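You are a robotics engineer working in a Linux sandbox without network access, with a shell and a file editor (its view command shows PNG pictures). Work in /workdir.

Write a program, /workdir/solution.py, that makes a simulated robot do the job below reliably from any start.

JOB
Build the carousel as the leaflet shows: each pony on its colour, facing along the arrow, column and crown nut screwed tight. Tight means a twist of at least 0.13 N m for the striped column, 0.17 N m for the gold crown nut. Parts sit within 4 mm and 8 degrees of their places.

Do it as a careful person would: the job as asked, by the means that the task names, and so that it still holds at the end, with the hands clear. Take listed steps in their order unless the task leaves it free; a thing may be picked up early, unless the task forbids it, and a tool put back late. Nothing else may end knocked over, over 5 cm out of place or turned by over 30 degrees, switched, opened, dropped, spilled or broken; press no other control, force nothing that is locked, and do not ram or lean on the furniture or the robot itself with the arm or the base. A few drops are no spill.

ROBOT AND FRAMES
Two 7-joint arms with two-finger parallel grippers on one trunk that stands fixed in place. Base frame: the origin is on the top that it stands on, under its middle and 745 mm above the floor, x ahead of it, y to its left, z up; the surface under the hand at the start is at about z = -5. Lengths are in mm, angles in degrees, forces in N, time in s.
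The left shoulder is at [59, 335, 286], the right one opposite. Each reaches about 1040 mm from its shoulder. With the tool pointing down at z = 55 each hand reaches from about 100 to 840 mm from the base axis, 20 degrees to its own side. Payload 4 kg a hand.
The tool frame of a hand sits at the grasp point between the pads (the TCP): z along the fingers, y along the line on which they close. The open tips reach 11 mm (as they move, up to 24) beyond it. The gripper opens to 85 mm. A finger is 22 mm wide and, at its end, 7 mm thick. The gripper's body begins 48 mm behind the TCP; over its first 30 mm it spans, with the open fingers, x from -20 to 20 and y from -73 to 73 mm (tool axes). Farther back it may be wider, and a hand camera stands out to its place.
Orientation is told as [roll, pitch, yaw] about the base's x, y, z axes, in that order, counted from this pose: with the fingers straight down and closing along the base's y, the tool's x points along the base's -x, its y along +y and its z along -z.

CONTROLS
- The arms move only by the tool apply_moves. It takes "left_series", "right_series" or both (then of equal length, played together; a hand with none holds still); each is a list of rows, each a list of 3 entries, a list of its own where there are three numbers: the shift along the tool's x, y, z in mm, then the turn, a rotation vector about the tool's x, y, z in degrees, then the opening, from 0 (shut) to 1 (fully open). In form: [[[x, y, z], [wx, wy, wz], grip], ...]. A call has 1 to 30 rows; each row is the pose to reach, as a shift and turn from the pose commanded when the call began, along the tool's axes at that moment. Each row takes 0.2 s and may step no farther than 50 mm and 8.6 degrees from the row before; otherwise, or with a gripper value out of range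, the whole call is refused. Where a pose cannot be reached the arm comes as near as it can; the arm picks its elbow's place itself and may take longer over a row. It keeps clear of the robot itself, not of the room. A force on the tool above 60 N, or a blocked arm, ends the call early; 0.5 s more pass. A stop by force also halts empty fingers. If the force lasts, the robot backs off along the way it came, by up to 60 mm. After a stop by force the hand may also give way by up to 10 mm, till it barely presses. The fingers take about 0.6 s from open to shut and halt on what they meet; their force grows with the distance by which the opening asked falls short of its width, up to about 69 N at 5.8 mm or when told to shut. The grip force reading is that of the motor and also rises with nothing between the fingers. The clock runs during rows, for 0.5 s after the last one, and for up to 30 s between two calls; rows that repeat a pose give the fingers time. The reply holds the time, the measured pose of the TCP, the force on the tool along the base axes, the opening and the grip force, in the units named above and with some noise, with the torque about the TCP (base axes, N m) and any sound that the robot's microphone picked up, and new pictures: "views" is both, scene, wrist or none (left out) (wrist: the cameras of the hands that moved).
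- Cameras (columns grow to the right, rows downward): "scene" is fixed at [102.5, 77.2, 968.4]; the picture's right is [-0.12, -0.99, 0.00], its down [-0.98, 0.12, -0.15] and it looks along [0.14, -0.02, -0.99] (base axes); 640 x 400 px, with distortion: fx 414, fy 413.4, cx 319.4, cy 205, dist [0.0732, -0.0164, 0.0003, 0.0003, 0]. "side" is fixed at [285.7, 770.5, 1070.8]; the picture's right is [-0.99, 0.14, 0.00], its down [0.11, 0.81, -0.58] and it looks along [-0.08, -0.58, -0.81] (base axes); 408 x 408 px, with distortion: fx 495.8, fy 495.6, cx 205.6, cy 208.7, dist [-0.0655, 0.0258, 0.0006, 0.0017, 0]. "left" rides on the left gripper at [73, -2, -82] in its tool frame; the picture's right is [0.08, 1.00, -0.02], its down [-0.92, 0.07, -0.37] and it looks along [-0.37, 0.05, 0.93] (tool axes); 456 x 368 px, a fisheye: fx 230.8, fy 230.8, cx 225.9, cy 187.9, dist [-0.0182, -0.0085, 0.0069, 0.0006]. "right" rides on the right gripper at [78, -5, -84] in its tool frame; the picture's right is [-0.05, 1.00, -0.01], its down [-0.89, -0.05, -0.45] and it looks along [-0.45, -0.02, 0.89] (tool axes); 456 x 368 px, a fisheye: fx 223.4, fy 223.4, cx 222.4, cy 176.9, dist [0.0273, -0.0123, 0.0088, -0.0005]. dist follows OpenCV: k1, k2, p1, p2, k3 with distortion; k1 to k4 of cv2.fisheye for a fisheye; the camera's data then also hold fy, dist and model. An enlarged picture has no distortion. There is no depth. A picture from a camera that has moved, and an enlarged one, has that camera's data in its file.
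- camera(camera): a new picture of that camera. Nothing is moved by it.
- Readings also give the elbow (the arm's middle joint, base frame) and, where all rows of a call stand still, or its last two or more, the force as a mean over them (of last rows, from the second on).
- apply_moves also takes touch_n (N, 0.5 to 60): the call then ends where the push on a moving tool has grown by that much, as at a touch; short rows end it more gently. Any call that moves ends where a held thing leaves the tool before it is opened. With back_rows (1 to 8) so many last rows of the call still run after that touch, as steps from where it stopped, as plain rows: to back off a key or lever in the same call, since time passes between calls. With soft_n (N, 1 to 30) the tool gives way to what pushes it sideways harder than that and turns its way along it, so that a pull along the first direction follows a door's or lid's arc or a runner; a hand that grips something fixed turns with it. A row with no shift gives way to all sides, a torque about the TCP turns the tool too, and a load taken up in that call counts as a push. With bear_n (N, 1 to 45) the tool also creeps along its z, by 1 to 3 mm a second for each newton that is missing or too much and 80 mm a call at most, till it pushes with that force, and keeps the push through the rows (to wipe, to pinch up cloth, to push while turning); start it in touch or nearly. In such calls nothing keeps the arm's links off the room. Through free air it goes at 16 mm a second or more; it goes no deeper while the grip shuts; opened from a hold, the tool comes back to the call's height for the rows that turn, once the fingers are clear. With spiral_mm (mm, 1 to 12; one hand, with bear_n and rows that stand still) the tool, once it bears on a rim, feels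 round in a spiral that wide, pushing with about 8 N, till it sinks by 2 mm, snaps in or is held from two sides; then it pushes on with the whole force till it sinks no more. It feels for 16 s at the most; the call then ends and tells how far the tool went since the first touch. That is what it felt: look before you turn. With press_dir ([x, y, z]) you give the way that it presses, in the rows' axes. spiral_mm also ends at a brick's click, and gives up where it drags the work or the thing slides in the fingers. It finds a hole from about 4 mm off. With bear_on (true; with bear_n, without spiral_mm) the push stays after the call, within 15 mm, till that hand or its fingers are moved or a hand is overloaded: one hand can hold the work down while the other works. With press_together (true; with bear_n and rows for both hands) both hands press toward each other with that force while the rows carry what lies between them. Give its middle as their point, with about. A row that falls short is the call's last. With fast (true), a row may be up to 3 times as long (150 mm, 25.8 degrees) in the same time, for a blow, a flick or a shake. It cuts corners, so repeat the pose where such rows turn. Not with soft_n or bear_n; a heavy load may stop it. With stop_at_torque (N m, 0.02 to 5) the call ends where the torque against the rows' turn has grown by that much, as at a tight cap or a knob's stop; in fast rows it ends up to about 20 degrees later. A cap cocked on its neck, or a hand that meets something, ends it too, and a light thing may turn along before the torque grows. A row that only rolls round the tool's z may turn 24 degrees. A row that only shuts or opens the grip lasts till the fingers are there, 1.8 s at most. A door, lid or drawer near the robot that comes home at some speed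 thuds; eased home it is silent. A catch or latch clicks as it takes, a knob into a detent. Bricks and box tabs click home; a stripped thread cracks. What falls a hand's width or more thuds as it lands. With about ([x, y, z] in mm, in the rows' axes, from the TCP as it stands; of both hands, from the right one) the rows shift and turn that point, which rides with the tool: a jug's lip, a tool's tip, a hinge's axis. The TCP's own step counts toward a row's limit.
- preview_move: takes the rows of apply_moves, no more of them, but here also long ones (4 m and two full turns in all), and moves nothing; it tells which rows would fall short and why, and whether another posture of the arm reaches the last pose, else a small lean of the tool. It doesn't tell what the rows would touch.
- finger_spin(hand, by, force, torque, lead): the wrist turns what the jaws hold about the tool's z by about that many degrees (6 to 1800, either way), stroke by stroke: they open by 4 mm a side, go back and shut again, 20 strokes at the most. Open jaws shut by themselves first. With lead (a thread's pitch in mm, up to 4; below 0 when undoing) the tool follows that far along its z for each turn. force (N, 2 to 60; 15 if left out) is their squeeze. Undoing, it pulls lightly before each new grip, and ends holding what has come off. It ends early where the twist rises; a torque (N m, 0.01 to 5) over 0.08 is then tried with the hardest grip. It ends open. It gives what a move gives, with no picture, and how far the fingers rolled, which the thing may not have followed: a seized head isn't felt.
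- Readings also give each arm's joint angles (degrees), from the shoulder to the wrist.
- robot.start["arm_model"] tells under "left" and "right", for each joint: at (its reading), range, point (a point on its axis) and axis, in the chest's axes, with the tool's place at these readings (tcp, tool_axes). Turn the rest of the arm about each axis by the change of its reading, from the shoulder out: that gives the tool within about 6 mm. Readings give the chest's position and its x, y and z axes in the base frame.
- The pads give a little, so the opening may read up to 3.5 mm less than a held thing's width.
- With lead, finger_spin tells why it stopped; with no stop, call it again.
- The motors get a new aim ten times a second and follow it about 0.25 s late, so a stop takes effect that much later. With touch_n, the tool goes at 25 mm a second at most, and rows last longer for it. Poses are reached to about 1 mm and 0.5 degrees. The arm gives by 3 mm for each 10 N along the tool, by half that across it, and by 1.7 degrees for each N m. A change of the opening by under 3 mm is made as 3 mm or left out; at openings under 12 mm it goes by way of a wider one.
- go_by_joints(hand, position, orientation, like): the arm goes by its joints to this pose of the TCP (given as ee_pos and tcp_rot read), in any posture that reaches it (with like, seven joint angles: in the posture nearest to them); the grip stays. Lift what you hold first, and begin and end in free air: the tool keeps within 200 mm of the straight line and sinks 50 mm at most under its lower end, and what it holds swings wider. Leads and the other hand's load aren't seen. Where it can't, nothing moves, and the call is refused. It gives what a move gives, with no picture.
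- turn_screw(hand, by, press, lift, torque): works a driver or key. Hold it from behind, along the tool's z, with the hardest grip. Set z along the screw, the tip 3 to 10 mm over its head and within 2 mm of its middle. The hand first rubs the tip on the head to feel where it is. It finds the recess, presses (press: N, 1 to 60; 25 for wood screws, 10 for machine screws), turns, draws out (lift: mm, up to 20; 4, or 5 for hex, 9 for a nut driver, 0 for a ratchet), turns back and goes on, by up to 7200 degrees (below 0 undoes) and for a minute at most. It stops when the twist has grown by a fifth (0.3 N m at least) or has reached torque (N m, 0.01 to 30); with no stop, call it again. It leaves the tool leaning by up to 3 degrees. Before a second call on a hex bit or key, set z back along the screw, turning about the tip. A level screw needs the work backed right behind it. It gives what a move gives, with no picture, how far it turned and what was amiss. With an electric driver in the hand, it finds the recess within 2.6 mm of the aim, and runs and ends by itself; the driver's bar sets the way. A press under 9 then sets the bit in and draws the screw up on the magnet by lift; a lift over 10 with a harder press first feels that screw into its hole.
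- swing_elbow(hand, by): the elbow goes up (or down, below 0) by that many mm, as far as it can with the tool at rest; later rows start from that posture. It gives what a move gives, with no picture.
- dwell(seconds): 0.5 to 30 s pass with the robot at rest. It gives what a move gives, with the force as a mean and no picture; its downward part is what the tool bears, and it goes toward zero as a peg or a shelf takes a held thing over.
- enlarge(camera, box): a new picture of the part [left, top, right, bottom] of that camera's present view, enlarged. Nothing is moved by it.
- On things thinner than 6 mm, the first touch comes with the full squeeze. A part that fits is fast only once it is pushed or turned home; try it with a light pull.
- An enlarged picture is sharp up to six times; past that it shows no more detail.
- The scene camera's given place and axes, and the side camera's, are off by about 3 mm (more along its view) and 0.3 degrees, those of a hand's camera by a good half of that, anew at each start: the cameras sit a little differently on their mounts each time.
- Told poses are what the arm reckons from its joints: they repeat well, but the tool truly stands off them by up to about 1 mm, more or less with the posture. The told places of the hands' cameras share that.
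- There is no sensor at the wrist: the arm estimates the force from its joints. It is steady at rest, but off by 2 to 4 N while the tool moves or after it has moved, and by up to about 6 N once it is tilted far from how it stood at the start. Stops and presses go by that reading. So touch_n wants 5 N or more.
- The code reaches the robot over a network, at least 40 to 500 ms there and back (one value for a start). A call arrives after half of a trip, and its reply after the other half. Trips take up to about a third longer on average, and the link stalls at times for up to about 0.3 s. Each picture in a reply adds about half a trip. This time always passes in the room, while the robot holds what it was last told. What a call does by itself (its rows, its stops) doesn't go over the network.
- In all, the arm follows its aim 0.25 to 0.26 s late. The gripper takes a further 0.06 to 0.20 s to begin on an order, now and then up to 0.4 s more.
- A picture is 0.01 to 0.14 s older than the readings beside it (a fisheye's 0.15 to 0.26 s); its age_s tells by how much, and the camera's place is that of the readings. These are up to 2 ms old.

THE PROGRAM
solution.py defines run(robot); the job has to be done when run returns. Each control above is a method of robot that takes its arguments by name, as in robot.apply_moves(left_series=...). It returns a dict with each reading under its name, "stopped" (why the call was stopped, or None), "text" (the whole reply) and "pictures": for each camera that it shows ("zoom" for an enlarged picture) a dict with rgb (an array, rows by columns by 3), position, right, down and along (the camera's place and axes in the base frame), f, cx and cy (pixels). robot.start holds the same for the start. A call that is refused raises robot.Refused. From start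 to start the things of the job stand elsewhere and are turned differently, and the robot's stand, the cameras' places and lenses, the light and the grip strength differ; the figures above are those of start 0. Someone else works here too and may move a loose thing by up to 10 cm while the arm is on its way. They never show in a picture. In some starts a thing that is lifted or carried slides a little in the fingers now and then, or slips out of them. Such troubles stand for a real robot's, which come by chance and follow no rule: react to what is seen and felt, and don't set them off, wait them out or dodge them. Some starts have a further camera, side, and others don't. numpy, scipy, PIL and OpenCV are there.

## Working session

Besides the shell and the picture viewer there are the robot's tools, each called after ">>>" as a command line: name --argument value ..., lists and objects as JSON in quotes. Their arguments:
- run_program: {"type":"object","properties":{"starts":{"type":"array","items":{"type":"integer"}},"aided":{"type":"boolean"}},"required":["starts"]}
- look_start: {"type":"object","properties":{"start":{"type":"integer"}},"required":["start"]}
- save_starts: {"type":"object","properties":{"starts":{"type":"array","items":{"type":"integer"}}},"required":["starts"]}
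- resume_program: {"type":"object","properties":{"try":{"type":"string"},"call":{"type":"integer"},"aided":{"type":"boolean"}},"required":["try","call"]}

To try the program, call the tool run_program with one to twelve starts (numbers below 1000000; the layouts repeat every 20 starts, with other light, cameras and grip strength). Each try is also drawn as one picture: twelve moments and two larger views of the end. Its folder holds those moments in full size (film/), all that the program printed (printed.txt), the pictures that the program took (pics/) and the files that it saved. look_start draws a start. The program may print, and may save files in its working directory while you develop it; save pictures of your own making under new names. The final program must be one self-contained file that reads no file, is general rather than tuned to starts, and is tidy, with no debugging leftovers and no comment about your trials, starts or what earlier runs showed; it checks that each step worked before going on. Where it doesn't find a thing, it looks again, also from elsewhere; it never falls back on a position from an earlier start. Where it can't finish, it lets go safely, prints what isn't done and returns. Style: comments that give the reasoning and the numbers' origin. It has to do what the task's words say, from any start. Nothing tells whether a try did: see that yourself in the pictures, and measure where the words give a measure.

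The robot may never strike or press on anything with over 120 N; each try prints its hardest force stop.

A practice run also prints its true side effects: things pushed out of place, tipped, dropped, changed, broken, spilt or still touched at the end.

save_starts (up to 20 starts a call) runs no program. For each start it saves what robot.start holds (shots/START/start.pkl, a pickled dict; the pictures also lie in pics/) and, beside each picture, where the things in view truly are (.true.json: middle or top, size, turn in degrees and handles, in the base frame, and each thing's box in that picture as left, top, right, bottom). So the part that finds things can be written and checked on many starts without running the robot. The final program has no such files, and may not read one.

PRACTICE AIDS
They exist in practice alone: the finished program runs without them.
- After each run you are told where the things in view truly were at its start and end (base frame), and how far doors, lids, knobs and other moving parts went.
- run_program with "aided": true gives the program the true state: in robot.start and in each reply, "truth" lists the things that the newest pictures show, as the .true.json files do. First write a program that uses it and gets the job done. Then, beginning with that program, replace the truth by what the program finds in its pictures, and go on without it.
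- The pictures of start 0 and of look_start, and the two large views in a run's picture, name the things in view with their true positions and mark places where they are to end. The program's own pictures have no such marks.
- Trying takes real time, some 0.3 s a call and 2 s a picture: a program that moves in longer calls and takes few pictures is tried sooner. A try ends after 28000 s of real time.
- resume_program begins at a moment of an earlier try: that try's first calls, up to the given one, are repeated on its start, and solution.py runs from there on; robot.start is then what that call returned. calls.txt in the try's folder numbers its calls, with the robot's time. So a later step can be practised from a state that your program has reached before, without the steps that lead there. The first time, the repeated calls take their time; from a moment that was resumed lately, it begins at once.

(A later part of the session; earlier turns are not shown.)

```bash
cd /workdir; cat src/e_kit.py src/f_bench.py
```

```text
# --------------------------------------------------------------------- kit

@dataclasses.dataclass
class Grip:
    """The fingers close across a part's axis."""
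    height: float          # of the point on the axis that is held
    width: float           # of the part there
    bite: float            # how far the fingertips reach beyond that point
    gape: float = 16.0     # how much wider than the part they open
    aside: float = 0.0     # how far the point lies off the pads' middle
    over: float = 0.0      # how far the hand stays off the axis, so that the tips clear the floor
    tilts: tuple = (0, 15, -15, 30, -30)
    swivels: tuple = (0,)  # turns about the vertical, for a part that lies
    ahead: float = 0.0     # how far the point lies off the axis, along the part's x
    toll: float = 0.0      # what speaks against it

    @property
    def point(self):
        return np.array([self.ahead, 0, self.height])

    def tool_pose(self, size, azimuth=0.0, tilt=0.0, spin=0.0):
        """The tool in the part's frame. With no tilt it comes from the part's top; it tilts towards the azimuth."""
        return (frame(self.point * size) @ turn(Z, azimuth) @ shift(x=self.over) @ turn(Y, tilt) @ POINTING_DOWN
                @ shift(-self.aside, 0, self.bite - tip_reach(self.width)) @ turn(Z, spin))


@dataclasses.dataclass
class Seat:
    """A place where a part can be put."""
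    base: str              # the thing that bears it
    pose: np.ndarray       # of the part, in that thing's frame
    depth: float = 0.0     # how far the part sinks after it has met the mouth; 0 on a plain floor
    sweep: float = 0.0     # the turn that the hand is to make with it there
    toll: float = 0.0      # what else speaks against it

    def turned(self, degrees):
        return dataclasses.replace(self, pose=upright(self.pose[:3, 3], degrees) @ frame(axes=self.pose[:3, :3]))


@dataclasses.dataclass
class Kind:
    shape: Shape
    colour: str                   # by which it is sought
    patch: float                  # radius of the patch of that colour
    period: float = 360.0         # it looks the same after this turn about its axis; 0 if it is round
    lies: tuple = ()              # attitudes in which it can lie
    top_grip: Grip = None         # when it stands
    side_grips: tuple = ()        # when it lies
    rough_grips: tuple = ()       # good enough to fetch it from a cramped place


FROM_TOP, FROM_FOOT = (35, 45, 55, 62, 70, 80, 90), (90, 105, 120, 135)
IN_SIGHT = FROM_TOP[1:]    # at 35 degrees the hand's camera would see a thin part end on, and not how it hangs
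ALL_ROUND = range(30, 360, 30)


def corner_grip(height, width, tilts, swivels=(0,)):
    """For a thin part on the floor: the pads' lowest corner, rounded by 4.7 mm, takes it."""
    return Grip(height, width, 4.7, 7, 6.2 if tilts in (FROM_TOP, IN_SIGHT) else -6.2, 1.5, tilts, swivels)


# A pony lies on a flank, or balances on one of the four long edges of its outline.
PONY_LIES = (turn(X, 90), turn(X, -90), *[turn(Y, pitch) for pitch in (80, 135, -71, -122)])
KINDS = {"board": Kind(board_shape(), "green", 300),
         "platform": Kind(platform_shape(), "teal", 22),
         "canopy": Kind(canopy_shape(), "red", 60, 60, (), Grip(37, 31.6, 6)),
         "column": Kind(column_shape(), "gold", 18, 0, (turn(X, 90),), Grip(81.5, 30, 12),
                        (Grip(55, 24, 7, 12, tilts=FROM_TOP + FROM_FOOT),),
                        (Grip(12, 30, 7, 7, tilts=FROM_FOOT), Grip(30, 24, 7, 7, tilts=FROM_FOOT),
                         Grip(98, 9.4, 7, 7, tilts=FROM_TOP), Grip(120, 9.4, 7, 7, tilts=FROM_TOP))),
         **{f"{colour} pony": Kind(pony_shape(colour), colour, 25, 360, PONY_LIES, Grip(89, 5, 6, 10),
                                   (corner_grip(90, 5, IN_SIGHT),),
                                   (corner_grip(4, 8, FROM_FOOT), corner_grip(15, 8, FROM_TOP + FROM_FOOT)))
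            for colour in PONY_COLOURS},
         "nut": Kind(nut_shape(), "gold", 16, 0, (turn(X, 90), turn(X, 115)), Grip(11, 27, 5),
                     (Grip(11, 27, 6, 12, tilts=FROM_TOP + FROM_FOOT),),
                     (Grip(14, 28, 6, 22, tilts=FROM_TOP + FROM_FOOT, swivels=ALL_ROUND),)),
         "pennant": Kind(pennant_shape(), "blue", 15, 360, (turn(X, 87), turn(X, -87)), Grip(53, 12, 5),
                         (corner_grip(22, 6, IN_SIGHT), corner_grip(53, 12, IN_SIGHT)),
                         (corner_grip(4, 6, FROM_TOP), corner_grip(9, 6, FROM_FOOT), corner_grip(53, 12, FROM_TOP, ALL_ROUND),
                          corner_grip(29.5, 59, (70, 90), (90, 270))))}
PARTS = [name for name in KINDS if name != "board"]


def askew(name, pose):
    """The least turn about its axis by which a part in this pose looks turned."""
    return wrap(heading(pose), KINDS[name].period) if KINDS[name].period else 0


STROKE = -240.0    # one stroke of screwing, clockwise from above; the wrist rolls 350 degrees in all
THREAD = 7.4       # how far column and nut still have to go when they rest on their thread's start
PITCH = 2.4        # of both threads
TIGHT = {"column": 0.13, "nut": 0.17}    # N m, as the job asks
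SEATS = {"column": Seat("platform", shift(z=THREAD), 4.6, STROKE),    # in the leaflet's order
         **{f"{colour} pony": Seat("platform", socket @ shift(z=-17), 17) for colour, socket in SOCKETS.items()},
         "canopy": Seat("column", upright((0, 0, 75.6), 2), 47.3),    # the nut drags it back by a degree or more
         "nut": Seat("canopy", shift(z=44.3 + THREAD), 2.8, STROKE),
         "pennant": Seat("nut", shift(z=16.8), 15.2)}


# --------------------------------------------------------------- workplace

# Shares of an outline that lie on edges. The true part reaches 0.4 to 0.9, an empty
# place under 0.2, and the best look-alike in a whole picture seldom over 0.45.
FAINT, LIKELY, CLEAR, SURE = 0.3, 0.42, 0.55, 0.62
READY, PARKED = -25, 60    # between these angles an arm swings folded, as the wall may be near
FLAT = [6, 6, 0.3, 0, 0, 5]    # a fit's freedom for a thing that can only have slid on its floor


class Bench:
    """Where things are, and the looking and travelling that goes with knowing it."""

    def __init__(self, robot):
        self.robot = robot
        self.arms = [Arm(robot, side) for side in ("left", "right")]
        self.parked = set()
        self.size = np.ones(3)
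        self.poses = {}    # of the things that are not in a hand
        self.known = set()    # things whose place a close look has confirmed
        self.handled = set()    # things that a hand has been at, which may lie in any attitude
        self.views = []    # in which the last thing was measured
        self.casts = {"scene": [], "left": [], "right": []}    # of colour, as each view has shown them
        self.built = ["platform"]
        self.trunk = Thing("trunk", trunk_shape(), np.eye(4))
        self.wary = True    # keeps the hands away from the table's ends
        self.mishaps = []    # arms and tool poses with which something went wrong

    def thing(self, name, pose=None):
        return Thing(name, KINDS[name].shape, self.poses.get(name) if pose is None else pose, self.size)

    def others(self, *names):
        """All that can be in the way of a hand or a look, but for the named things."""
        if "board" not in self.poses:    # till then, all below the hands' starting height
            return [self.trunk, Thing("unknown", Shape([("wood", block((100, 900), (-700, 700), (0, 215)))]), np.eye(4))]
        things = [self.thing(name) for name in self.poses if name not in names]
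        if "board" not in names:
            things.append(Thing("board", surroundings_shape(self.wary), self.poses["board"], self.size))
        # The floor is known to 1.5 mm, and a fingertip may touch it.
        return [self.trunk] + [t.at(shift(z=-1.5) @ t.pose) if t.name == "board" else t for t in things]

    # Travelling.

    def room(self, arm, pose, enough, others=None):
        """The clearance of a hand and its load at a pose."""
        bodies = [arm.hand(pose)] + ([arm.load.at(pose @ arm.load.pose)] if arm.load else [])
        return min(body.clearance(others or self.others(), enough) for body in bodies)

    def distrust(self, arm, pose):
        """A cost that makes the next attempt differ from those that failed."""
        return 5 * min(3, sum(other is arm and np.linalg.norm((pose - bad)[:2, 3]) < 30 and apart(pose, bad)[1] < 20
                              for other, bad in self.mishaps))

    def route(self, arm, goal):
        """The lowest clear way to a pose: a rise, a swing by the joints to a pose above the goal, and its angles."""
        start = arm.pose[2, 3]
        heights = sorted([start, *np.arange(min(start, goal[2, 3]), 480, 30)])
        for berth, height in itertools.product((15, 5, 0.5), heights):
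            rise, last = max(0, height - start), shift(z=max(0, height - goal[2, 3])) @ goal
            joints, strain = arm.chain.posture(last)
            if strain < math.inf and (rise < 80 or arm.chain.posture(shift(z=rise) @ arm.pose)[1] < math.inf):
                change = joints - arm.joints
                shares = np.linspace(0, 1, 3 + int(np.abs(change).max() / 12 + apart(arm.pose, last)[0] / 40))
                if all(self.room(arm, shift(z=rise * (1 - share)) @ arm.chain.forward(arm.joints + share * change), berth)
                       >= berth for share in shares[berth < 1:]):
                    return rise, last, joints
        raise NoWay(f"no clear way for the {arm.side} hand")

    def travel(self, arm, goal):
        self.park(*[other for other in self.arms if other is not arm])
        if arm in self.parked:
            self.parked.remove(arm)
            self.transit(arm, arm.folded(READY))
        try:
            self.transit(arm, goal)
        except Setback:
            self.mishaps.append((arm, goal))
            raise

    def clear_line(self, arm, start, end, others=None):
        return all(self.room(arm, between(start, end, share), 5, others) >= 5 for share in np.linspace(0.1, 0.9, 7))

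    def step_out(self, arm):
        """Draws a hand out of a corner: up, and halfway to the open air over the work."""
        others = [other for other in self.others() if other is not self.trunk]    # the robot keeps clear of itself
        for rise in range(0, 300, 30):
            start = shift(z=rise) @ arm.pose
            end = between(start, frame((380, 0, 300), start[:3, :3]), 0.5)
            if start[2, 3] > 400 or self.clear_line(arm, start, end, others):
                break
        for pose in (start, end):
            with contextlib.suppress(NoWay):    # part of the way helps too
                self.insist(arm.slide(pose, touch_n=1.5 * TOUCH))

    def swing_over(self, arm, goal):
        for _ in range(4):    # the swing is only known exactly from where it starts
            rise, last, joints = self.route(arm, goal)
            if rise < 2:
                break
            self.insist(arm.slide(shift(z=rise) @ arm.pose))
        self.insist(arm.swing(last, joints))

    def transit(self, arm, goal):
        far, angle = apart(arm.pose, goal)
        if far > 160 or angle > 25 or far + angle > 12 and not self.clear_line(arm, arm.pose, goal):
            for attempt in range(3):
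                if attempt or far > 130 and arm.hand().clearance([self.trunk], 40) < 40:
                    self.step_out(arm)
                try:
                    self.swing_over(arm, goal)
                    break
                except NoWay:
                    if attempt == 2:
                        raise
        if max(apart(arm.pose, goal)) > 2:
            near = self.room(arm, goal, 40) < 40    # something may have been moved there meanwhile
            self.insist(arm.slide(goal, **({"touch_n": 1.5 * TOUCH} if near else {})))

    @staticmethod
    def insist(stopped):
        if stopped:
            raise Setback(stopped)

    def park(self, *arms):
        """Takes arms out to their sides, clear of each other and of the scene camera's view."""
        for arm in arms:
            if arm not in self.parked:
                self.transit(arm, arm.folded(READY))
                self.transit(arm, arm.folded(PARKED))
                self.parked.add(arm)

    # Finding things roughly.

    def balance(self, camera, view):
        """Takes a camera's colour cast out of a view. The board's green shows the cast."""
        if "board" in self.poses:
            green = self.thing("board").tint(view, "green", self.others("board"))
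            if len(green) > 150:
                self.casts[camera].append(np.median(hue(green), axis=1) - HUES["green"])
        view.balance(np.median(self.casts[camera] or [(0, 0)], axis=0).clip(-0.15, 0.15))
        return view

    def look(self, arm, points):
        return self.balance(arm.side, arm.look(points))

    def scene_view(self, points):
        lens = self.robot.start["pictures"]["scene"]
        picture = enlarge(self.robot, "scene", lens, camera_pose(lens), points)
        return [self.balance("scene", View(picture))] if picture else []

    def vantage(self, target, height, offsets, marks=(), name=None):
        """An arm, and poses that bring its camera that high over the target, and aside by each of the offsets."""
        options = []
        for arm, yaw, rise, slant in itertools.product(self.arms, range(0, 360, 45), (0, 50, 100), (0.05, 0.35, 0.65, 1)):
            hand = turn(Z, yaw) @ POINTING_DOWN
            poses = [frame(target + (height + rise) * Z) @ hand @ frame((slant * height, offset, 0) - arm.mount[:3, 3])
                     for offset in offsets]
            cost = (max(arm.chain.posture(pose)[1] + self.distrust(arm, pose) for pose in poses)
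                    + rise / 15 + apart(arm.pose, hand)[1] / 90
                    + 6 * abs(slant - 0.35) + 4 * (arm in self.parked) - np.sign(arm.chain.shoulder[1]) * target[1] / 60)
            if cost < math.inf:
                options.append((cost, arm, poses))
        best = (math.inf,)
        for cost, arm, poses in sorted(options, key=lambda option: option[0]):
            if cost < best[0] and all(arm.hand(pose, OPEN).clearance(self.others(), 25) >= 25 for pose in poses):
                for pose in poses if len(marks) else ():
                    hidden = [other.hides((pose @ arm.mount)[:3, 3], marks) for other in self.others(name, "board")]
                    cost += 15 * np.any(hidden, axis=0).mean()
                best = min(best, (cost, arm, poses), key=lambda option: option[0])
        if best[0] == math.inf:
            raise Setback("no hand can look there")
        return best[1], sorted(best[2], key=lambda pose: apart(best[1].pose, pose)[0])

    def sweep(self, near):
        """Batches of views of the whole workplace: the scene camera's, then the hands', from near this point outwards."""
        board = self.poses.get("board", upright((300, 0, 0), -90))
        self.park(*self.arms)
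        yield [view for x, y in itertools.product((-260, 0, 260), (-180, 80))
               for view in self.scene_view(place(board, block((x - 185, x + 185), (y - 180, y + 180), [20])))]
        stations = place(board, block((-300, -150, 0, 150, 300), (-220, -70, 80), [0]))
        for station in sorted(stations, key=lambda point: np.linalg.norm(point - near)):
            try:
                arm, (pose,) = self.vantage(station, 340, [0])
                self.travel(arm, pose)
                arm.set_fingers(OPEN)
                yield [self.look(arm, station + block((-125, 125), (-125, 125), [40]))]
            except Setback:
                continue

    def resting_poses(self, name, view, pixel, others):
        """How a part at this pixel can stand or lie: on the board, on a wide thing there, or as high as it stood."""
        kind, poses = KINDS[name], []
        floors = [self.poses["board"][2, 3] if "board" in self.poses else 0]
        for other in others:
            share = other.meets(view.eye, view.on_plane(pixel[None], floors[0]))[0]
            if other.name in ("platform", "canopy") and share < 1:
                floors.append(floors[0] + (1 - share) * (view.eye[2] - floors[0]))
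        if name in SEATS and name in self.poses and lean(self.poses[name]) < 7 and self.poses[name][2, 3] > floors[0] + 10:
            floors.append(self.poses[name][2, 3])
        for floor, attitude in itertools.product(floors, (np.eye(4), *kind.lies)):
            rest = self.thing(name).grounded(attitude)
            yaws = np.arange(0, 360 if lean(rest) else max(kind.period, 1), np.clip(480 / kind.shape.radius, 3, 15))
            poses += [upright((0, 0, floor), yaw) @ rest for yaw in yaws]
        return poses

    def mistaken(self, thing, view):
        """Whether what was taken for a pony has another pony's coat."""
        colour = KINDS[thing.name].colour
        coat = thing.tint(view, colour, self.others(thing.name, "board")) if thing.name.endswith("pony") else []
        if len(coat) < 30:
            return False
        seen = max(PONY_COLOURS, key=lambda rival: likeness(coat, rival).sum() * (1.3 if rival == colour else 1))
        if seen in ("pink", "purple"):    # these two are best told apart by red against blue
            seen = "pink" if np.median(np.subtract(*hue(coat))) > 0 else "purple"
        return seen != colour

    def spot(self, name, views, wrong=()):
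        """The best match for a part in these views, and how good it is. Places found wrong before are left out."""
        kind, part, spots = KINDS[name], self.thing(name), []
        others = self.others(*(self.built if name in self.built else [name]))[1:] if "board" in self.poses else []
        board = self.poses.get("board", upright((300, 0, 0), -90))
        for view in views:
            pixels, strengths = colour_spots(view, kind.colour, kind.patch)
            points = view.on_plane(pixels, board[2, 3] + 16)
            x, y, _ = place(inverse(board), points).T
            strengths *= (np.abs(x) < 460) & (y > -380) & (y < 200)
            for other in others:    # there the colour is more likely the other thing's own
                strengths[other.hides(view.eye, points)] *= 0.2
            spots += [(strength, pixel, view) for strength, pixel in zip(strengths, pixels) if strength > 0]
        spots = sorted(spots, key=lambda entry: -entry[0])[:4 + len(views)]
        best = (None, 0.0)
        for propped, (_, pixel, view) in itertools.product(range(1 + (name in self.handled)), spots):
            if best[1] > (SURE if propped else SURE + 0.1):
                break
            if propped:
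                ray = np.vstack([view.on_plane(pixel[None], board[2, 3] + height) for height in (10, 25, 40, 55)])
                guesses, spread = tumble(part, [view], kind.colour, ray), [4, 4, 8, 10, 10, 10]
            else:
                rests = self.resting_poses(name, view, pixel, others)
                guesses, spread = set_at(part, view, pixel, kind.colour, rests), [4, 4, 4, 4, 4, 6]
            thing, match = best_fit(guesses, [view], spread, others, None, 4 * kind.shape.slack, (0.04 * (not others), 0))
            if (match > best[1] and all(np.linalg.norm(thing.middle - point) > 20 for point in wrong)
                    and not self.mistaken(thing, view)):
                best = thing, match
        return best

    def survey(self):
        """Finds the platform, the board under it and all parts, to a few millimetres."""
        left_end = np.array([300, 250, 0])    # where most of the small parts are set out
        if not any(self.spot_board(views) for views in self.sweep(left_end * X)):
            raise Setback("the platform is not to be seen")
        matches = {**dict.fromkeys(PARTS, 0.0), "platform": SURE}
        for views in self.sweep(left_end):
            for name in PARTS * min(2, len(views)):    # those found first no longer pass for the others
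                if matches[name] < SURE:
                    thing, match = self.spot(name, views)
                    if match > max(matches[name], LIKELY):
                        self.poses[name], matches[name] = thing.pose, match
            if min(matches.values()) > 0.5:
                break
        # The close look shows how far the distant camera is off, for the other things too.
        rough = self.poses["platform"][:3, 3]
        error = self.locate("platform").pose[:3, 3] - rough
        error[:2] *= np.linalg.norm(error[:2]) < 10
        for name in self.poses.keys() - {"platform"}:
            self.poses[name] = frame(error) @ self.poses[name]
        self.poses["board"][2, 3] = self.poses["platform"][2, 3] - DECK * self.size[2]

    def spot_board(self, views):
        platform, match = self.spot("platform", views)
        if match < LIKELY:
            return False
        self.poses["platform"], self.size = platform.pose, platform.size
        # The platform is set out on the board, its teal arrow to the right.
        guesses = [self.thing("board", platform.pose @ upright((0, 20, -DECK), yaw)) for yaw in (0, -5, 5)]
        board, _ = best_fit(align(guesses, views, grid(12, 9, 9, 0), count=3), views, [10, 10, 0.5, 0, 0, 3],
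                            reach=20, size_spread=(0.01, 0))
        self.poses["board"] = upright(board.pose[:3, 3], heading(board.pose))
        return True

    # Measuring them.

    def note(self, thing):
        """Records where a thing was seen; what is built moves as one and stays level."""
        if thing.name in self.built:
            old = self.poses[thing.name]
            change = upright(thing.pose[:3, 3], askew(thing.name, inverse(old) @ thing.pose)) @ frame(-old[:3, 3])
            for name in self.built:
                pose = change @ self.poses[name]
                self.poses[name] = upright(pose[:3, 3], heading(pose))
        else:
            self.poses[thing.name] = thing.pose

    def close_views(self, thing):
        """Two close views of a thing, from 120 mm apart."""
        corners, views = thing.to_base(thing.shape.corners), []
        arm, poses = self.vantage(thing.middle, 165 + np.ptp(corners[:, 2]) / 2, (-60, 60), corners[::5], thing.name)
        for pose in poses:
            self.travel(arm, pose)
            arm.set_fingers(OPEN)
            if arm.mount_match < 0.65:
                arm.calibrate()
            views.append(self.look(arm, thing.surround(25)))
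        return views

    def measure(self, guess, enough=CLEAR):
        """Measures a part at close range. Returns the best match and its quality, and notes it if that is enough."""
        name, views, others = guess.name, self.close_views(guess), self.others(guess.name)
        # The kit's width is taken from its widest part, its height from its tallest.
        size_spread = (0.02 * (name == "platform" and len(self.built) == 1), 0.05 * (name == "column"))
        thing, match = guess, 0.0
        for other in self.guesses(guess, views, others):
            for reach in (8, 3):
                other, share = fit(other, views, [5, 5, 5, 8, 8, 8], others, reach=reach, size_spread=size_spread)
            if share > match:
                thing, match = other, share
            if match >= SURE:
                break
        off = inverse(guess.pose) @ thing.pose
        stayed = name in self.known and max(np.linalg.norm(off[:3, 3]), lean(off), abs(askew(name, off))) < 8
        if all(self.mistaken(thing, view) for view in views):
            match = 0.0
        elif stayed and match > FAINT:    # no look-alike would be in just that pose
            match = SURE
        if match >= enough:
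            self.known.add(name)
            self.size, self.views = thing.size, views
            self.note(thing)
            board, share = fit(self.thing("board"), views, [2, 2, 0, 0, 0, 0.2], self.others("board"), frame(thing.middle), 8)
            if share > FAINT and name != "platform":
                self.note(board)
        return thing, match

    def guesses(self, first, views, others):
        """Where to look for a part in close views: near the first guess, in any resting pose, in any attitude."""
        yield from align([first], views, grid(1.4 * first.shape.slack, 5, 5, 4), others)
        colour, tried = KINDS[first.name].colour, [first]
        for view in views:
            other, match = self.spot(first.name, [view])
            if match > FAINT:
                tried += align([other], views, np.outer(np.arange(-70, 30, 1.5), unit(other.middle - view.eye)), others)
                yield tried[-1]
        if first.name in self.handled:
            points = [thing.to_base(thing.shape.anchor(colour)) + grid(8, 1, 1, 3) for thing in tried]
            yield from tumble(first, views, colour, np.vstack(points))

    def leads(self, name):
        """Guesses at where a part is: where it was last seen, then the best match in each look around."""
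        if name in self.poses:
            yield self.thing(name)
        self.known.discard(name)
        near, wrong = self.poses.get(name, self.poses["platform"])[:3, 3], []
        around = near + block((-130, 130), (-130, 130), [0])
        nearby = [[self.look(arm, around)] for arm in self.arms if arm not in self.parked]
        for views in itertools.chain(nearby, self.sweep(near)):
            guess, match = self.spot(name, views, wrong)
            if match > LIKELY:
                yield guess
                wrong.append(guess.middle)

    def locate(self, name):
        """Follows the leads till a part is clearly seen. If it is nowhere, the best of the fair matches will do."""
        best, poses = (None, LIKELY), dict(self.poses)
        for guess in self.leads(name):
            self.note(guess)
            with contextlib.suppress(Setback):
                best = max(best, self.measure(guess), key=lambda entry: entry[1])
            if best[1] >= CLEAR:
                return self.thing(name)
            self.poses = dict(poses)
        if best[0] is None or self.measure(best[0], LIKELY)[1] < LIKELY:
            raise Setback(f"the {name} is not to be found")
        return self.thing(name)
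```

```bash
cd /workdir; cat src/g_handling.py
```

```text
# ---------------------------------------------------------------- handling

HOVER = 38.0    # from this far above its grip the hand's camera sees a part past the fingers
# Offsets at which a part is tried, a little closer together than twice the 0.6 mm of play in the narrowest fit.
PECKS = [(0, 0, 0)] + [point for ring in (1, 2, 3) for point in lathe([(1.1 * ring, 0)], np.arange(0, 360, 60 / ring))]


@dataclasses.dataclass
class Plan:
    arm: Arm
    grip: Grip
    hold: np.ndarray    # the tool in the part's frame
    seat: Seat


def stands(thing):
    return lean(thing.pose) < (30 if KINDS[thing.name].side_grips else 75)


def upper_side(thing):
    """The azimuth, about its own axis, that a lying part turns up."""
    return math.degrees(math.atan2(thing.pose[2, 1], thing.pose[2, 0]))


def entry(grip, seat):
    """How far the hand brings a part in. Where the pads lie along its foot, it slides the rest of the way."""
    return min(seat.depth, 5) if grip.over and grip.height < 30 else seat.depth


def makeshift_holds(thing):
    """Grips from above, anywhere on a lying part where the pads meet two opposite points."""
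    cloud = thing.shape.along_edges(1)
    cells = np.unique(np.round(cloud[:, ::2] / 14), axis=0, return_inverse=True)[1].ravel()
    holds = {}    # one for each place and direction
    for cell, yaw, tilt in itertools.product(set(cells), range(0, 180, 15), (0, -22, 22, -45, 45)):
        pose = upright(thing.to_base(cloud[cells == cell].mean(0)), yaw) @ turn(Y, tilt) @ POINTING_DOWN
        aside = 6.2 * np.sign(tilt)    # a tilted pad takes the part with its lower corner
        x, y, z = place(inverse(pose), thing.to_base(cloud)).T
        covered = np.minimum(11 - np.abs(x - aside), 3 - z)    # by how much the pads' rim lies beyond each point
        row = np.sort(np.r_[0, y[covered > -1]])
        run = next(run for run in np.split(row, 1 + np.flatnonzero(np.diff(row) > 18)) if run[-1] >= 0)
        held = (covered > 1) & (y >= run[0]) & (y <= run[-1])    # up to the next gaps that admit a finger
        if held.any() and 4 < np.ptp(y[held]) < OPEN - 10:
            low, high = y[held].min(), y[held].max()
            a, b = (np.c_[x, z][held & (np.abs(y - side) < 0.5)] for side in (low, high))
            wedge, skew = np.ptp(run) - (high - low), np.linalg.norm(a[:, None] - b, axis=2).min() / (high - low)
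            if wedge < 2 and skew < 0.3:
                hold = inverse(thing.pose) @ pose @ shift(y=(low + high) / 2)
                ahead, _, height = hold[:3, 3] / thing.size
                grip = Grip(height, high - low, 3, 8, over=1, ahead=ahead, toll=4 * wedge + 15 * skew + (high - low) / 10)
                holds[ahead // 8, height // 8, yaw, tilt] = grip, hold @ shift(aside, 0, grip.bite - tip_reach(grip.width))
    return [(grip, hold @ turn(Z, spin)) for grip, hold in holds.values() for spin in (0, 180)]


class Handler(Bench):
    """Takes parts up and puts them down."""

    def goal(self, seat):
        return self.thing(seat.base).bear(seat.pose)

    # Choosing how.

    def holds(self, thing, rough):
        """The grips that suit a part as it stands or lies, each with the tool's pose in the part's frame."""
        kind = KINDS[thing.name]
        if stands(thing):
            holds = [(kind.top_grip, kind.top_grip.tool_pose(self.size, azimuth, tilt))
                     for tilt in kind.top_grip.tilts if rough or not tilt for azimuth in range(0, 360, 45 if tilt else 15)]
        else:
            holds, skyward = makeshift_holds(thing) if rough else [], thing.pose[2, :3]
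            for grip in kind.side_grips + (kind.rough_grips if rough else ()):
                point = frame(grip.point * self.size)
                holds += [(grip, point @ turn(skyward, swivel) @ inverse(point)
                           @ grip.tool_pose(self.size, upper_side(thing), tilt, spin))
                          for swivel, tilt, spin in itertools.product(grip.swivels, grip.tilts, (0, 180))]
        return [(grip, hold) for grip, hold in holds    # the fingers must meet nothing else of the part
                if thing.clearance([self.arms[0].hand(thing.pose @ hold, grip.width + max(3, grip.gape - 8))], 1) > 0.2]

    def awkwardness(self, arm, grip, pose, name, limit=30):
        """What speaks against a tool pose and the way down to it: strained joints and little room (inf: no way)."""
        poses = [shift(z=rise) @ pose for rise in (1, 20, 45, 80)]
        cost = max(arm.chain.posture(pose)[1] for pose in poses[::3]) + (180 - lean(pose)) / 15
        opening, others = round(grip.width + grip.gape), self.others(name)
        for shape, least, ample in ((gripper_shape(opening, 4), 3, 15), (gripper_shape(opening, 0, 4), 0.5, 3)):
            gap = ample
            for pose in poses:
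                if gap > least and cost < limit:
                    gap = Thing("hand", shape, pose).clearance(others, gap)
            cost += 2 * (ample / gap - 1) if gap > least else math.inf
        return cost + self.distrust(arm, poses[0]) if cost < limit else math.inf

    def takes(self, thing, rough=False):
        """The ways to take a part, the least awkward first."""
        takes = [(self.awkwardness(arm, grip, thing.pose @ hold, thing.name) + grip.toll + 3 * (arm in self.parked),
                  arm, grip, hold) for grip, hold in self.holds(thing, rough) for arm in self.arms]
        return sorted(takes, key=lambda take: take[0])

    def plan(self, thing, takes, seats):
        """The least awkward way to bring a part to one of the seats, or None."""
        best, least, known = None, 55, {}
        for (first, arm, grip, hold), seat in itertools.product(takes, seats):
            if first > least:
                break
            goal = self.goal(seat)
            cost = first + seat.toll + sum(np.divide(apart(thing.pose, goal), (100, 120)))
            eye = (goal @ hold @ arm.mount)[:3, 3]
            mouth = place(goal, lathe([(12, seat.depth + 2)], range(0, 360, 45)))
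            cost += 30 * max(0, 0.8 - unit(eye - mouth.mean(0))[2])    # an error in height misleads a slanting look
            if cost < least and seat.base == "platform" and "column" in self.built:
                cost += 5 * self.thing("column").hides(eye, mouth).mean()
            worst = 0
            for angle in np.linspace(0, seat.sweep, 1 + math.ceil(abs(seat.sweep) / 30)):
                if cost + worst < least:
                    pose = shift(z=seat.depth - entry(grip, seat)) @ goal @ turn(Z, angle) @ hold
                    key = (arm, grip.width, *pose.round(1).flat)
                    if key not in known:
                        known[key] = self.awkwardness(arm, grip, pose, thing.name, least - first)
                    worst = max(worst, known[key])
            if cost + worst < least:
                best, least = Plan(arm, grip, hold, seat), cost + worst
        return best

    def free_spots(self, thing, attitude=np.eye(4)):
        """Seats on the board's roomiest spots, for a part in this attitude."""
        rest = thing.grounded(attitude)
        seats = [Seat("board", shift(x, y) @ rest) for x in range(-120, 301, 30) for y in range(-90, 91, 30)
                 if math.dist((x, y), DOWEL[:2, 3]) > thing.shape.radius + 20]
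        others = self.others(thing.name, "board")

        def drawback(seat):    # a hand that points down gets no nearer to its shoulder than 250 mm
            goal = self.goal(seat)
            cramp = sum(max(0, 290 - np.linalg.norm(goal[:2, 3] - arm.chain.shoulder[:2])) for arm in self.arms)
            return cramp + apart(thing.pose, goal)[0] / 20 - thing.at(goal).clearance(others, 70)

        chosen = []
        for seat in sorted(seats, key=drawback):
            if (len(chosen) < 6 and all(apart(seat.pose, other.pose)[0] > 50 for other in chosen)
                    and thing.at(self.goal(seat)).clearance(others, 8) >= 8):
                chosen.append(seat)
        return [seat.turned(yaw) for seat in chosen for yaw in range(0, 360, 30)]

    def rests(self, thing):
        """Seats where a part can wait, standing if it can."""
        if thing.name.endswith("pony"):
            seats = [Seat("board", stand @ turn(Z, yaw), 13.5) for stand in PONY_STANDS for yaw in range(0, 360, 90)]
            return [seat for seat in seats if thing.at(self.goal(seat)).clearance(self.others(thing.name, "board"), 5) >= 5]
        if thing.name == "pennant":
            return [Seat("board", PENNANT_STAND @ turn(Z, yaw), 13.5) for yaw in range(0, 360, 30)]
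        seats = self.free_spots(thing)
        if thing.name == "nut" and not stands(thing):    # it is squat, and rights itself from a lean of up to 40 degrees
            attitude = turn(np.cross(thing.pose[:3, 2], Z), lean(thing.pose) - 22) @ frame(axes=thing.pose[:3, :3])
            seats += [dataclasses.replace(seat, toll=4) for seat in self.free_spots(thing, attitude)]
        return seats

    def lay_bys(self, thing):
        """Seats where a part can lie such that a hand can set it upright from there.

        A part that is propped up is tipped by up to 35 degrees, and falls the rest of the way. The seats
        leave 6 mm for fingertips that reach below the part.
        """
        kind, attitude = KINDS[thing.name], frame(axes=thing.pose[:3, :3])
        face = place(attitude, unit(attitude[2, :3] * (not kind.period, 1, 0)))    # that is to look up
        tip, angle = np.cross(face, Z), math.degrees(math.acos(face[2]))
        seats = []
        for seat in self.free_spots(thing, turn(tip, angle) @ attitude):
            flat, grip = thing.at(self.goal(seat)), kind.side_grips[0]
            pose = flat.pose @ grip.tool_pose(self.size, upper_side(flat), 55)
            toll = min(self.awkwardness(arm, grip, pose, thing.name) for arm in self.arms)
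            for fall in (max(0, angle - 35), angle):
                rest = thing.grounded(seat.pose @ turn(tip @ attitude[:3, :3], -fall))
                seats.append(Seat("board", shift(z=6) @ rest, toll=toll + fall / 7))
        return seats

    # Doing it.

    def sight(self, arm, thing, spread):
        """A part as the hand's camera sees it from where the hand is."""
        views, others = [self.look(arm, thing.surround(20))], self.others(thing.name)
        seen, match = best_fit([thing, *align([thing], views, grid(2.2, 6, 6, 0), others)], views, spread, others, reach=4)
        if match < (FAINT if np.linalg.norm(seen.middle - thing.middle) < 3 else LIKELY):
            raise Setback(f"the {thing.name} is not where it was")
        self.note(seen)
        return seen

    def close_on(self, plan, thing):
        arm, grip = plan.arm, plan.grip
        arm.set_fingers(0)
        if not arm.grips() or not -7 < arm.width - grip.width * self.size[0] < grip.gape / 2:
            raise Setback(f"the fingers missed the {thing.name}")
        # The pads bring the part to their middle and its axis parallel to them.
        pose = inverse(arm.pose) @ thing.pose
        point = place(pose, grip.point * self.size)
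        righting = turn(np.cross(Y, pose[:3, 2]), math.degrees(pose[1, 2]) * (abs(pose[1, 2]) < 0.3))
        arm.load = thing.at(frame(point * (1, 0, 1)) @ righting @ frame(-point) @ pose)
        del self.poses[thing.name]

    def grasp(self, plan, thing):
        arm, grip = plan.arm, plan.grip
        way = thing.pose[:3, 2] if stands(thing) else Z
        above = (thing.shape.high[2] - grip.height) * stands(thing)
        arm.set_fingers(grip.width + grip.gape)
        self.travel(arm, frame(max(HOVER, above + grip.bite + 15) * way) @ thing.pose @ plan.hold)
        thing = self.sight(arm, thing, [3, 3, 0.3, 1, 1, 3])
        self.handled |= {thing.name} - {"nut"}    # the nut is too round to stay propped
        pose = thing.pose @ plan.hold
        for height in (above + grip.bite + 15, 3):
            self.insist(arm.slide(frame(height * way) @ pose, 5, touch_n=TOUCH))
        if grip.over:    # a thin part is only held safely with the tips next to the floor
            if arm.slide(shift(z=-2) @ pose, 0.7, touch_n=TOUCH):
                arm.play([shift(z=0.3 * arm.force[2] + 0.5) @ arm.pose])
        else:
            self.insist(arm.slide(pose))
        self.close_on(plan, thing)

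    def check_load(self, plan, views):
        """Measures how the load hangs in the fingers: it may have slid in them, or swung round."""
        arm = plan.arm
        load = arm.load.at(arm.pose @ arm.load.pose)
        about = frame(load.to_base(plan.grip.point), arm.pose[:3, :3])
        for rolls, pitches in (([0], [0]), (range(-15, 16, 5), range(-42, 43, 6))):
            guesses = [load.at(about @ turn(X, roll) @ turn(Y, pitch) @ inverse(about) @ load.pose)
                       for roll in rolls for pitch in pitches]
            guesses = [load, *align(guesses, views, grid(2, 4, 0, 3) @ arm.pose[:3, :3].T, count=5)]
            seen, match = best_fit(guesses, views, [1, 0.3, 1, 1 + max(rolls) / 5, 6, 6], (), about, 5, lead=0.12)
            if match > LIKELY:
                arm.load = seen.at(inverse(arm.pose) @ seen.pose)
                return seen
        return load

    def aim(self, plan, height, aside=0.0):
        """Brings the load that high over its seat's mouth, and measures both in one picture."""
        arm, seat = plan.arm, plan.seat
        rise = shift(z=seat.depth * self.size[2] + height)
        self.travel(arm, rise @ self.goal(seat) @ inverse(arm.load.pose) @ shift(x=-aside))
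        load, mouth = arm.load.at(arm.pose @ arm.load.pose), place(self.goal(seat), seat.depth * Z)
        around = (-115, 115) if seat.base == "board" and seat.depth else (-45, 45)    # the fingers hide a single stand
        points = mouth + block(around, around, (-50, 0) if aside else [0])
        views = [self.look(arm, points if aside else np.vstack([points, load.surround(10)]))]
        if not aside:
            load = self.check_load(plan, views)
        if seat.depth and (aside or load.name != "canopy"):
            base, others = self.thing(seat.base), self.others(seat.base, "board") + [load]
            guesses = [base, *align([base], views, grid(2.5, 6, 6, 0), others)]
            base, match = best_fit(guesses, views, FLAT, others, frame(mouth), 5, lead=0.12)
            if match > FAINT:
                self.note(base)
            elif len(base.outline(views[0], 1, others)[0]) > 80:    # else too little of it shows, and touch must tell
                raise Setback(f"the {seat.base} is not where it was")

    def line_up(self, plan):
        """Brings the load over its seat, and returns the tool's pose for when it is in."""
        arm, seat, name = plan.arm, plan.seat, plan.arm.load.name
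        if name == "canopy":    # it hides all that is under it
            self.aim(plan, 20, 105)
        for _ in range(3):
            before = self.goal(seat) @ inverse(arm.load.pose)
            self.aim(plan, 18)
            if seat.sweep == STROKE and lean(plan.hold @ arm.load.pose) > 8:
                raise Setback(f"the {name} hangs too crooked to be screwed in")
            if max(apart(before, self.goal(seat) @ inverse(arm.load.pose))) < 3:
                break
        return self.goal(seat) @ inverse(arm.load.pose)

    def put(self, plan):
        """Carries the load to its seat and lets it down till it is borne."""
        self.insist(plan.arm.slide(shift(z=25) @ plan.arm.pose, 6))
        if not (self.start_thread if plan.seat.sweep == STROKE else self.lower)(plan):
            raise Setback(f"the {plan.arm.load.name} does not go down")

    def peck(self, arm, aim, level, beyond=14):
        """Lets the load down from above a level till it is borne; tells how far above the aim that is."""
        if arm.pose[2, 3] < aim[2, 3] + level + 6:
            arm.slide(shift(z=aim[2, 3] + level + 5 - arm.pose[2, 3]) @ arm.pose)
        if not (arm.settle(shift(z=level + 3) @ aim) or arm.slide(shift(z=-beyond) @ aim, 1, touch_n=TOUCH)):
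            raise Setback(f"nothing bears the {arm.load.name}")
        return arm.pose[2, 3] - aim[2, 3]

    def lower(self, plan):
        """Pecks for the seat's mouth in rings round the aim, and afresh at a step inside it."""
        home, offsets, way = self.line_up(plan), list(PECKS), entry(plan.grip, plan.seat) * self.size[2]
        level = height = depth = plan.seat.depth * self.size[2]
        felt = {}
        while offsets and height < level + 8:
            offset = offsets.pop(0)
            height = felt[offset] = self.peck(plan.arm, frame(offset) @ home, height, 14 if way else 50)
            rim, deepest = max(felt.values()), min(felt, key=felt.get)
            if height < (max(depth, rim) - way + min(way / 2, 4) if way else 10):
                return True
            if way < depth and felt[deepest] < rim - 1.2:    # pads that lie along its foot may stop it that soon
                if deepest == offset:
                    return True
                offsets.insert(0, deepest)
            elif height < level - 5:
                home, level, offsets = frame(offset) @ home, height, list(PECKS)
        return False

    def start_thread(self, plan):
        """Sets the load on its thread by sight, as pecking about would shift the loose platform.

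        It is on when it has sunk into the mouth, or when it holds against a light pull.
        """
        arm, depth = plan.arm, plan.seat.depth
        for share in (0.5, 0.7, 0.9):
            height = self.peck(arm, self.line_up(plan), depth)
            if height < share * depth or arm.slide(shift(z=20) @ arm.pose, 2, touch_n=TOUCH):
                return height > -5
        return False

    def put_aside(self, plan, origin):
        """Gets rid of the load without dropping it: at a rest, where it came from, or else on what is under it."""
        arm, board = plan.arm, self.thing("board")
        back = Seat("board", frame(board.to_own(origin[:3, 3]), board.pose[:3, :3].T @ origin[:3, :3]))
        for attempt in range(3 * arm.grips()):
            thing, take = arm.load.at(arm.pose @ arm.load.pose), (0, arm, plan.grip, inverse(arm.load.pose))
            choices = [self.rests(thing), [back]]
            if (attempt + (plan.seat.base == "board")) % 2:    # what has just failed at one rest would at the next
                choices.reverse()
            rest = self.plan(thing, [take], choices[0]) or self.plan(thing, [take], choices[1])
            if rest and arm.grips():
                try:
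                    return self.put(rest)
                except Setback:
                    self.mishaps.append((arm, arm.pose))
        if arm.grips():
            arm.slide(shift(z=-arm.pose[2, 3]) @ arm.pose, 5, touch_n=TOUCH)

    def release(self, plan):
        arm = plan.arm
        if arm.load:
            self.poses[arm.load.name], arm.load = arm.pose @ arm.load.pose, None
            arm.relax()
        arm.set_fingers(plan.grip.width + plan.grip.gape)

    def withdraw(self, plan):
        """Empties the hand, whatever has happened, and draws it back as far as there is room, then up."""
        arm = plan.arm
        self.release(plan)
        back = next((far for far in (60, 45, 30) if self.room(arm, arm.pose @ shift(z=-far), 5) >= 5), 15)
        with contextlib.suppress(NoWay):
            arm.slide(arm.pose @ shift(z=-back), 15)
            if back < 60:
                arm.slide(shift(z=60 - back) @ arm.pose, 15, touch_n=TOUCH)
```

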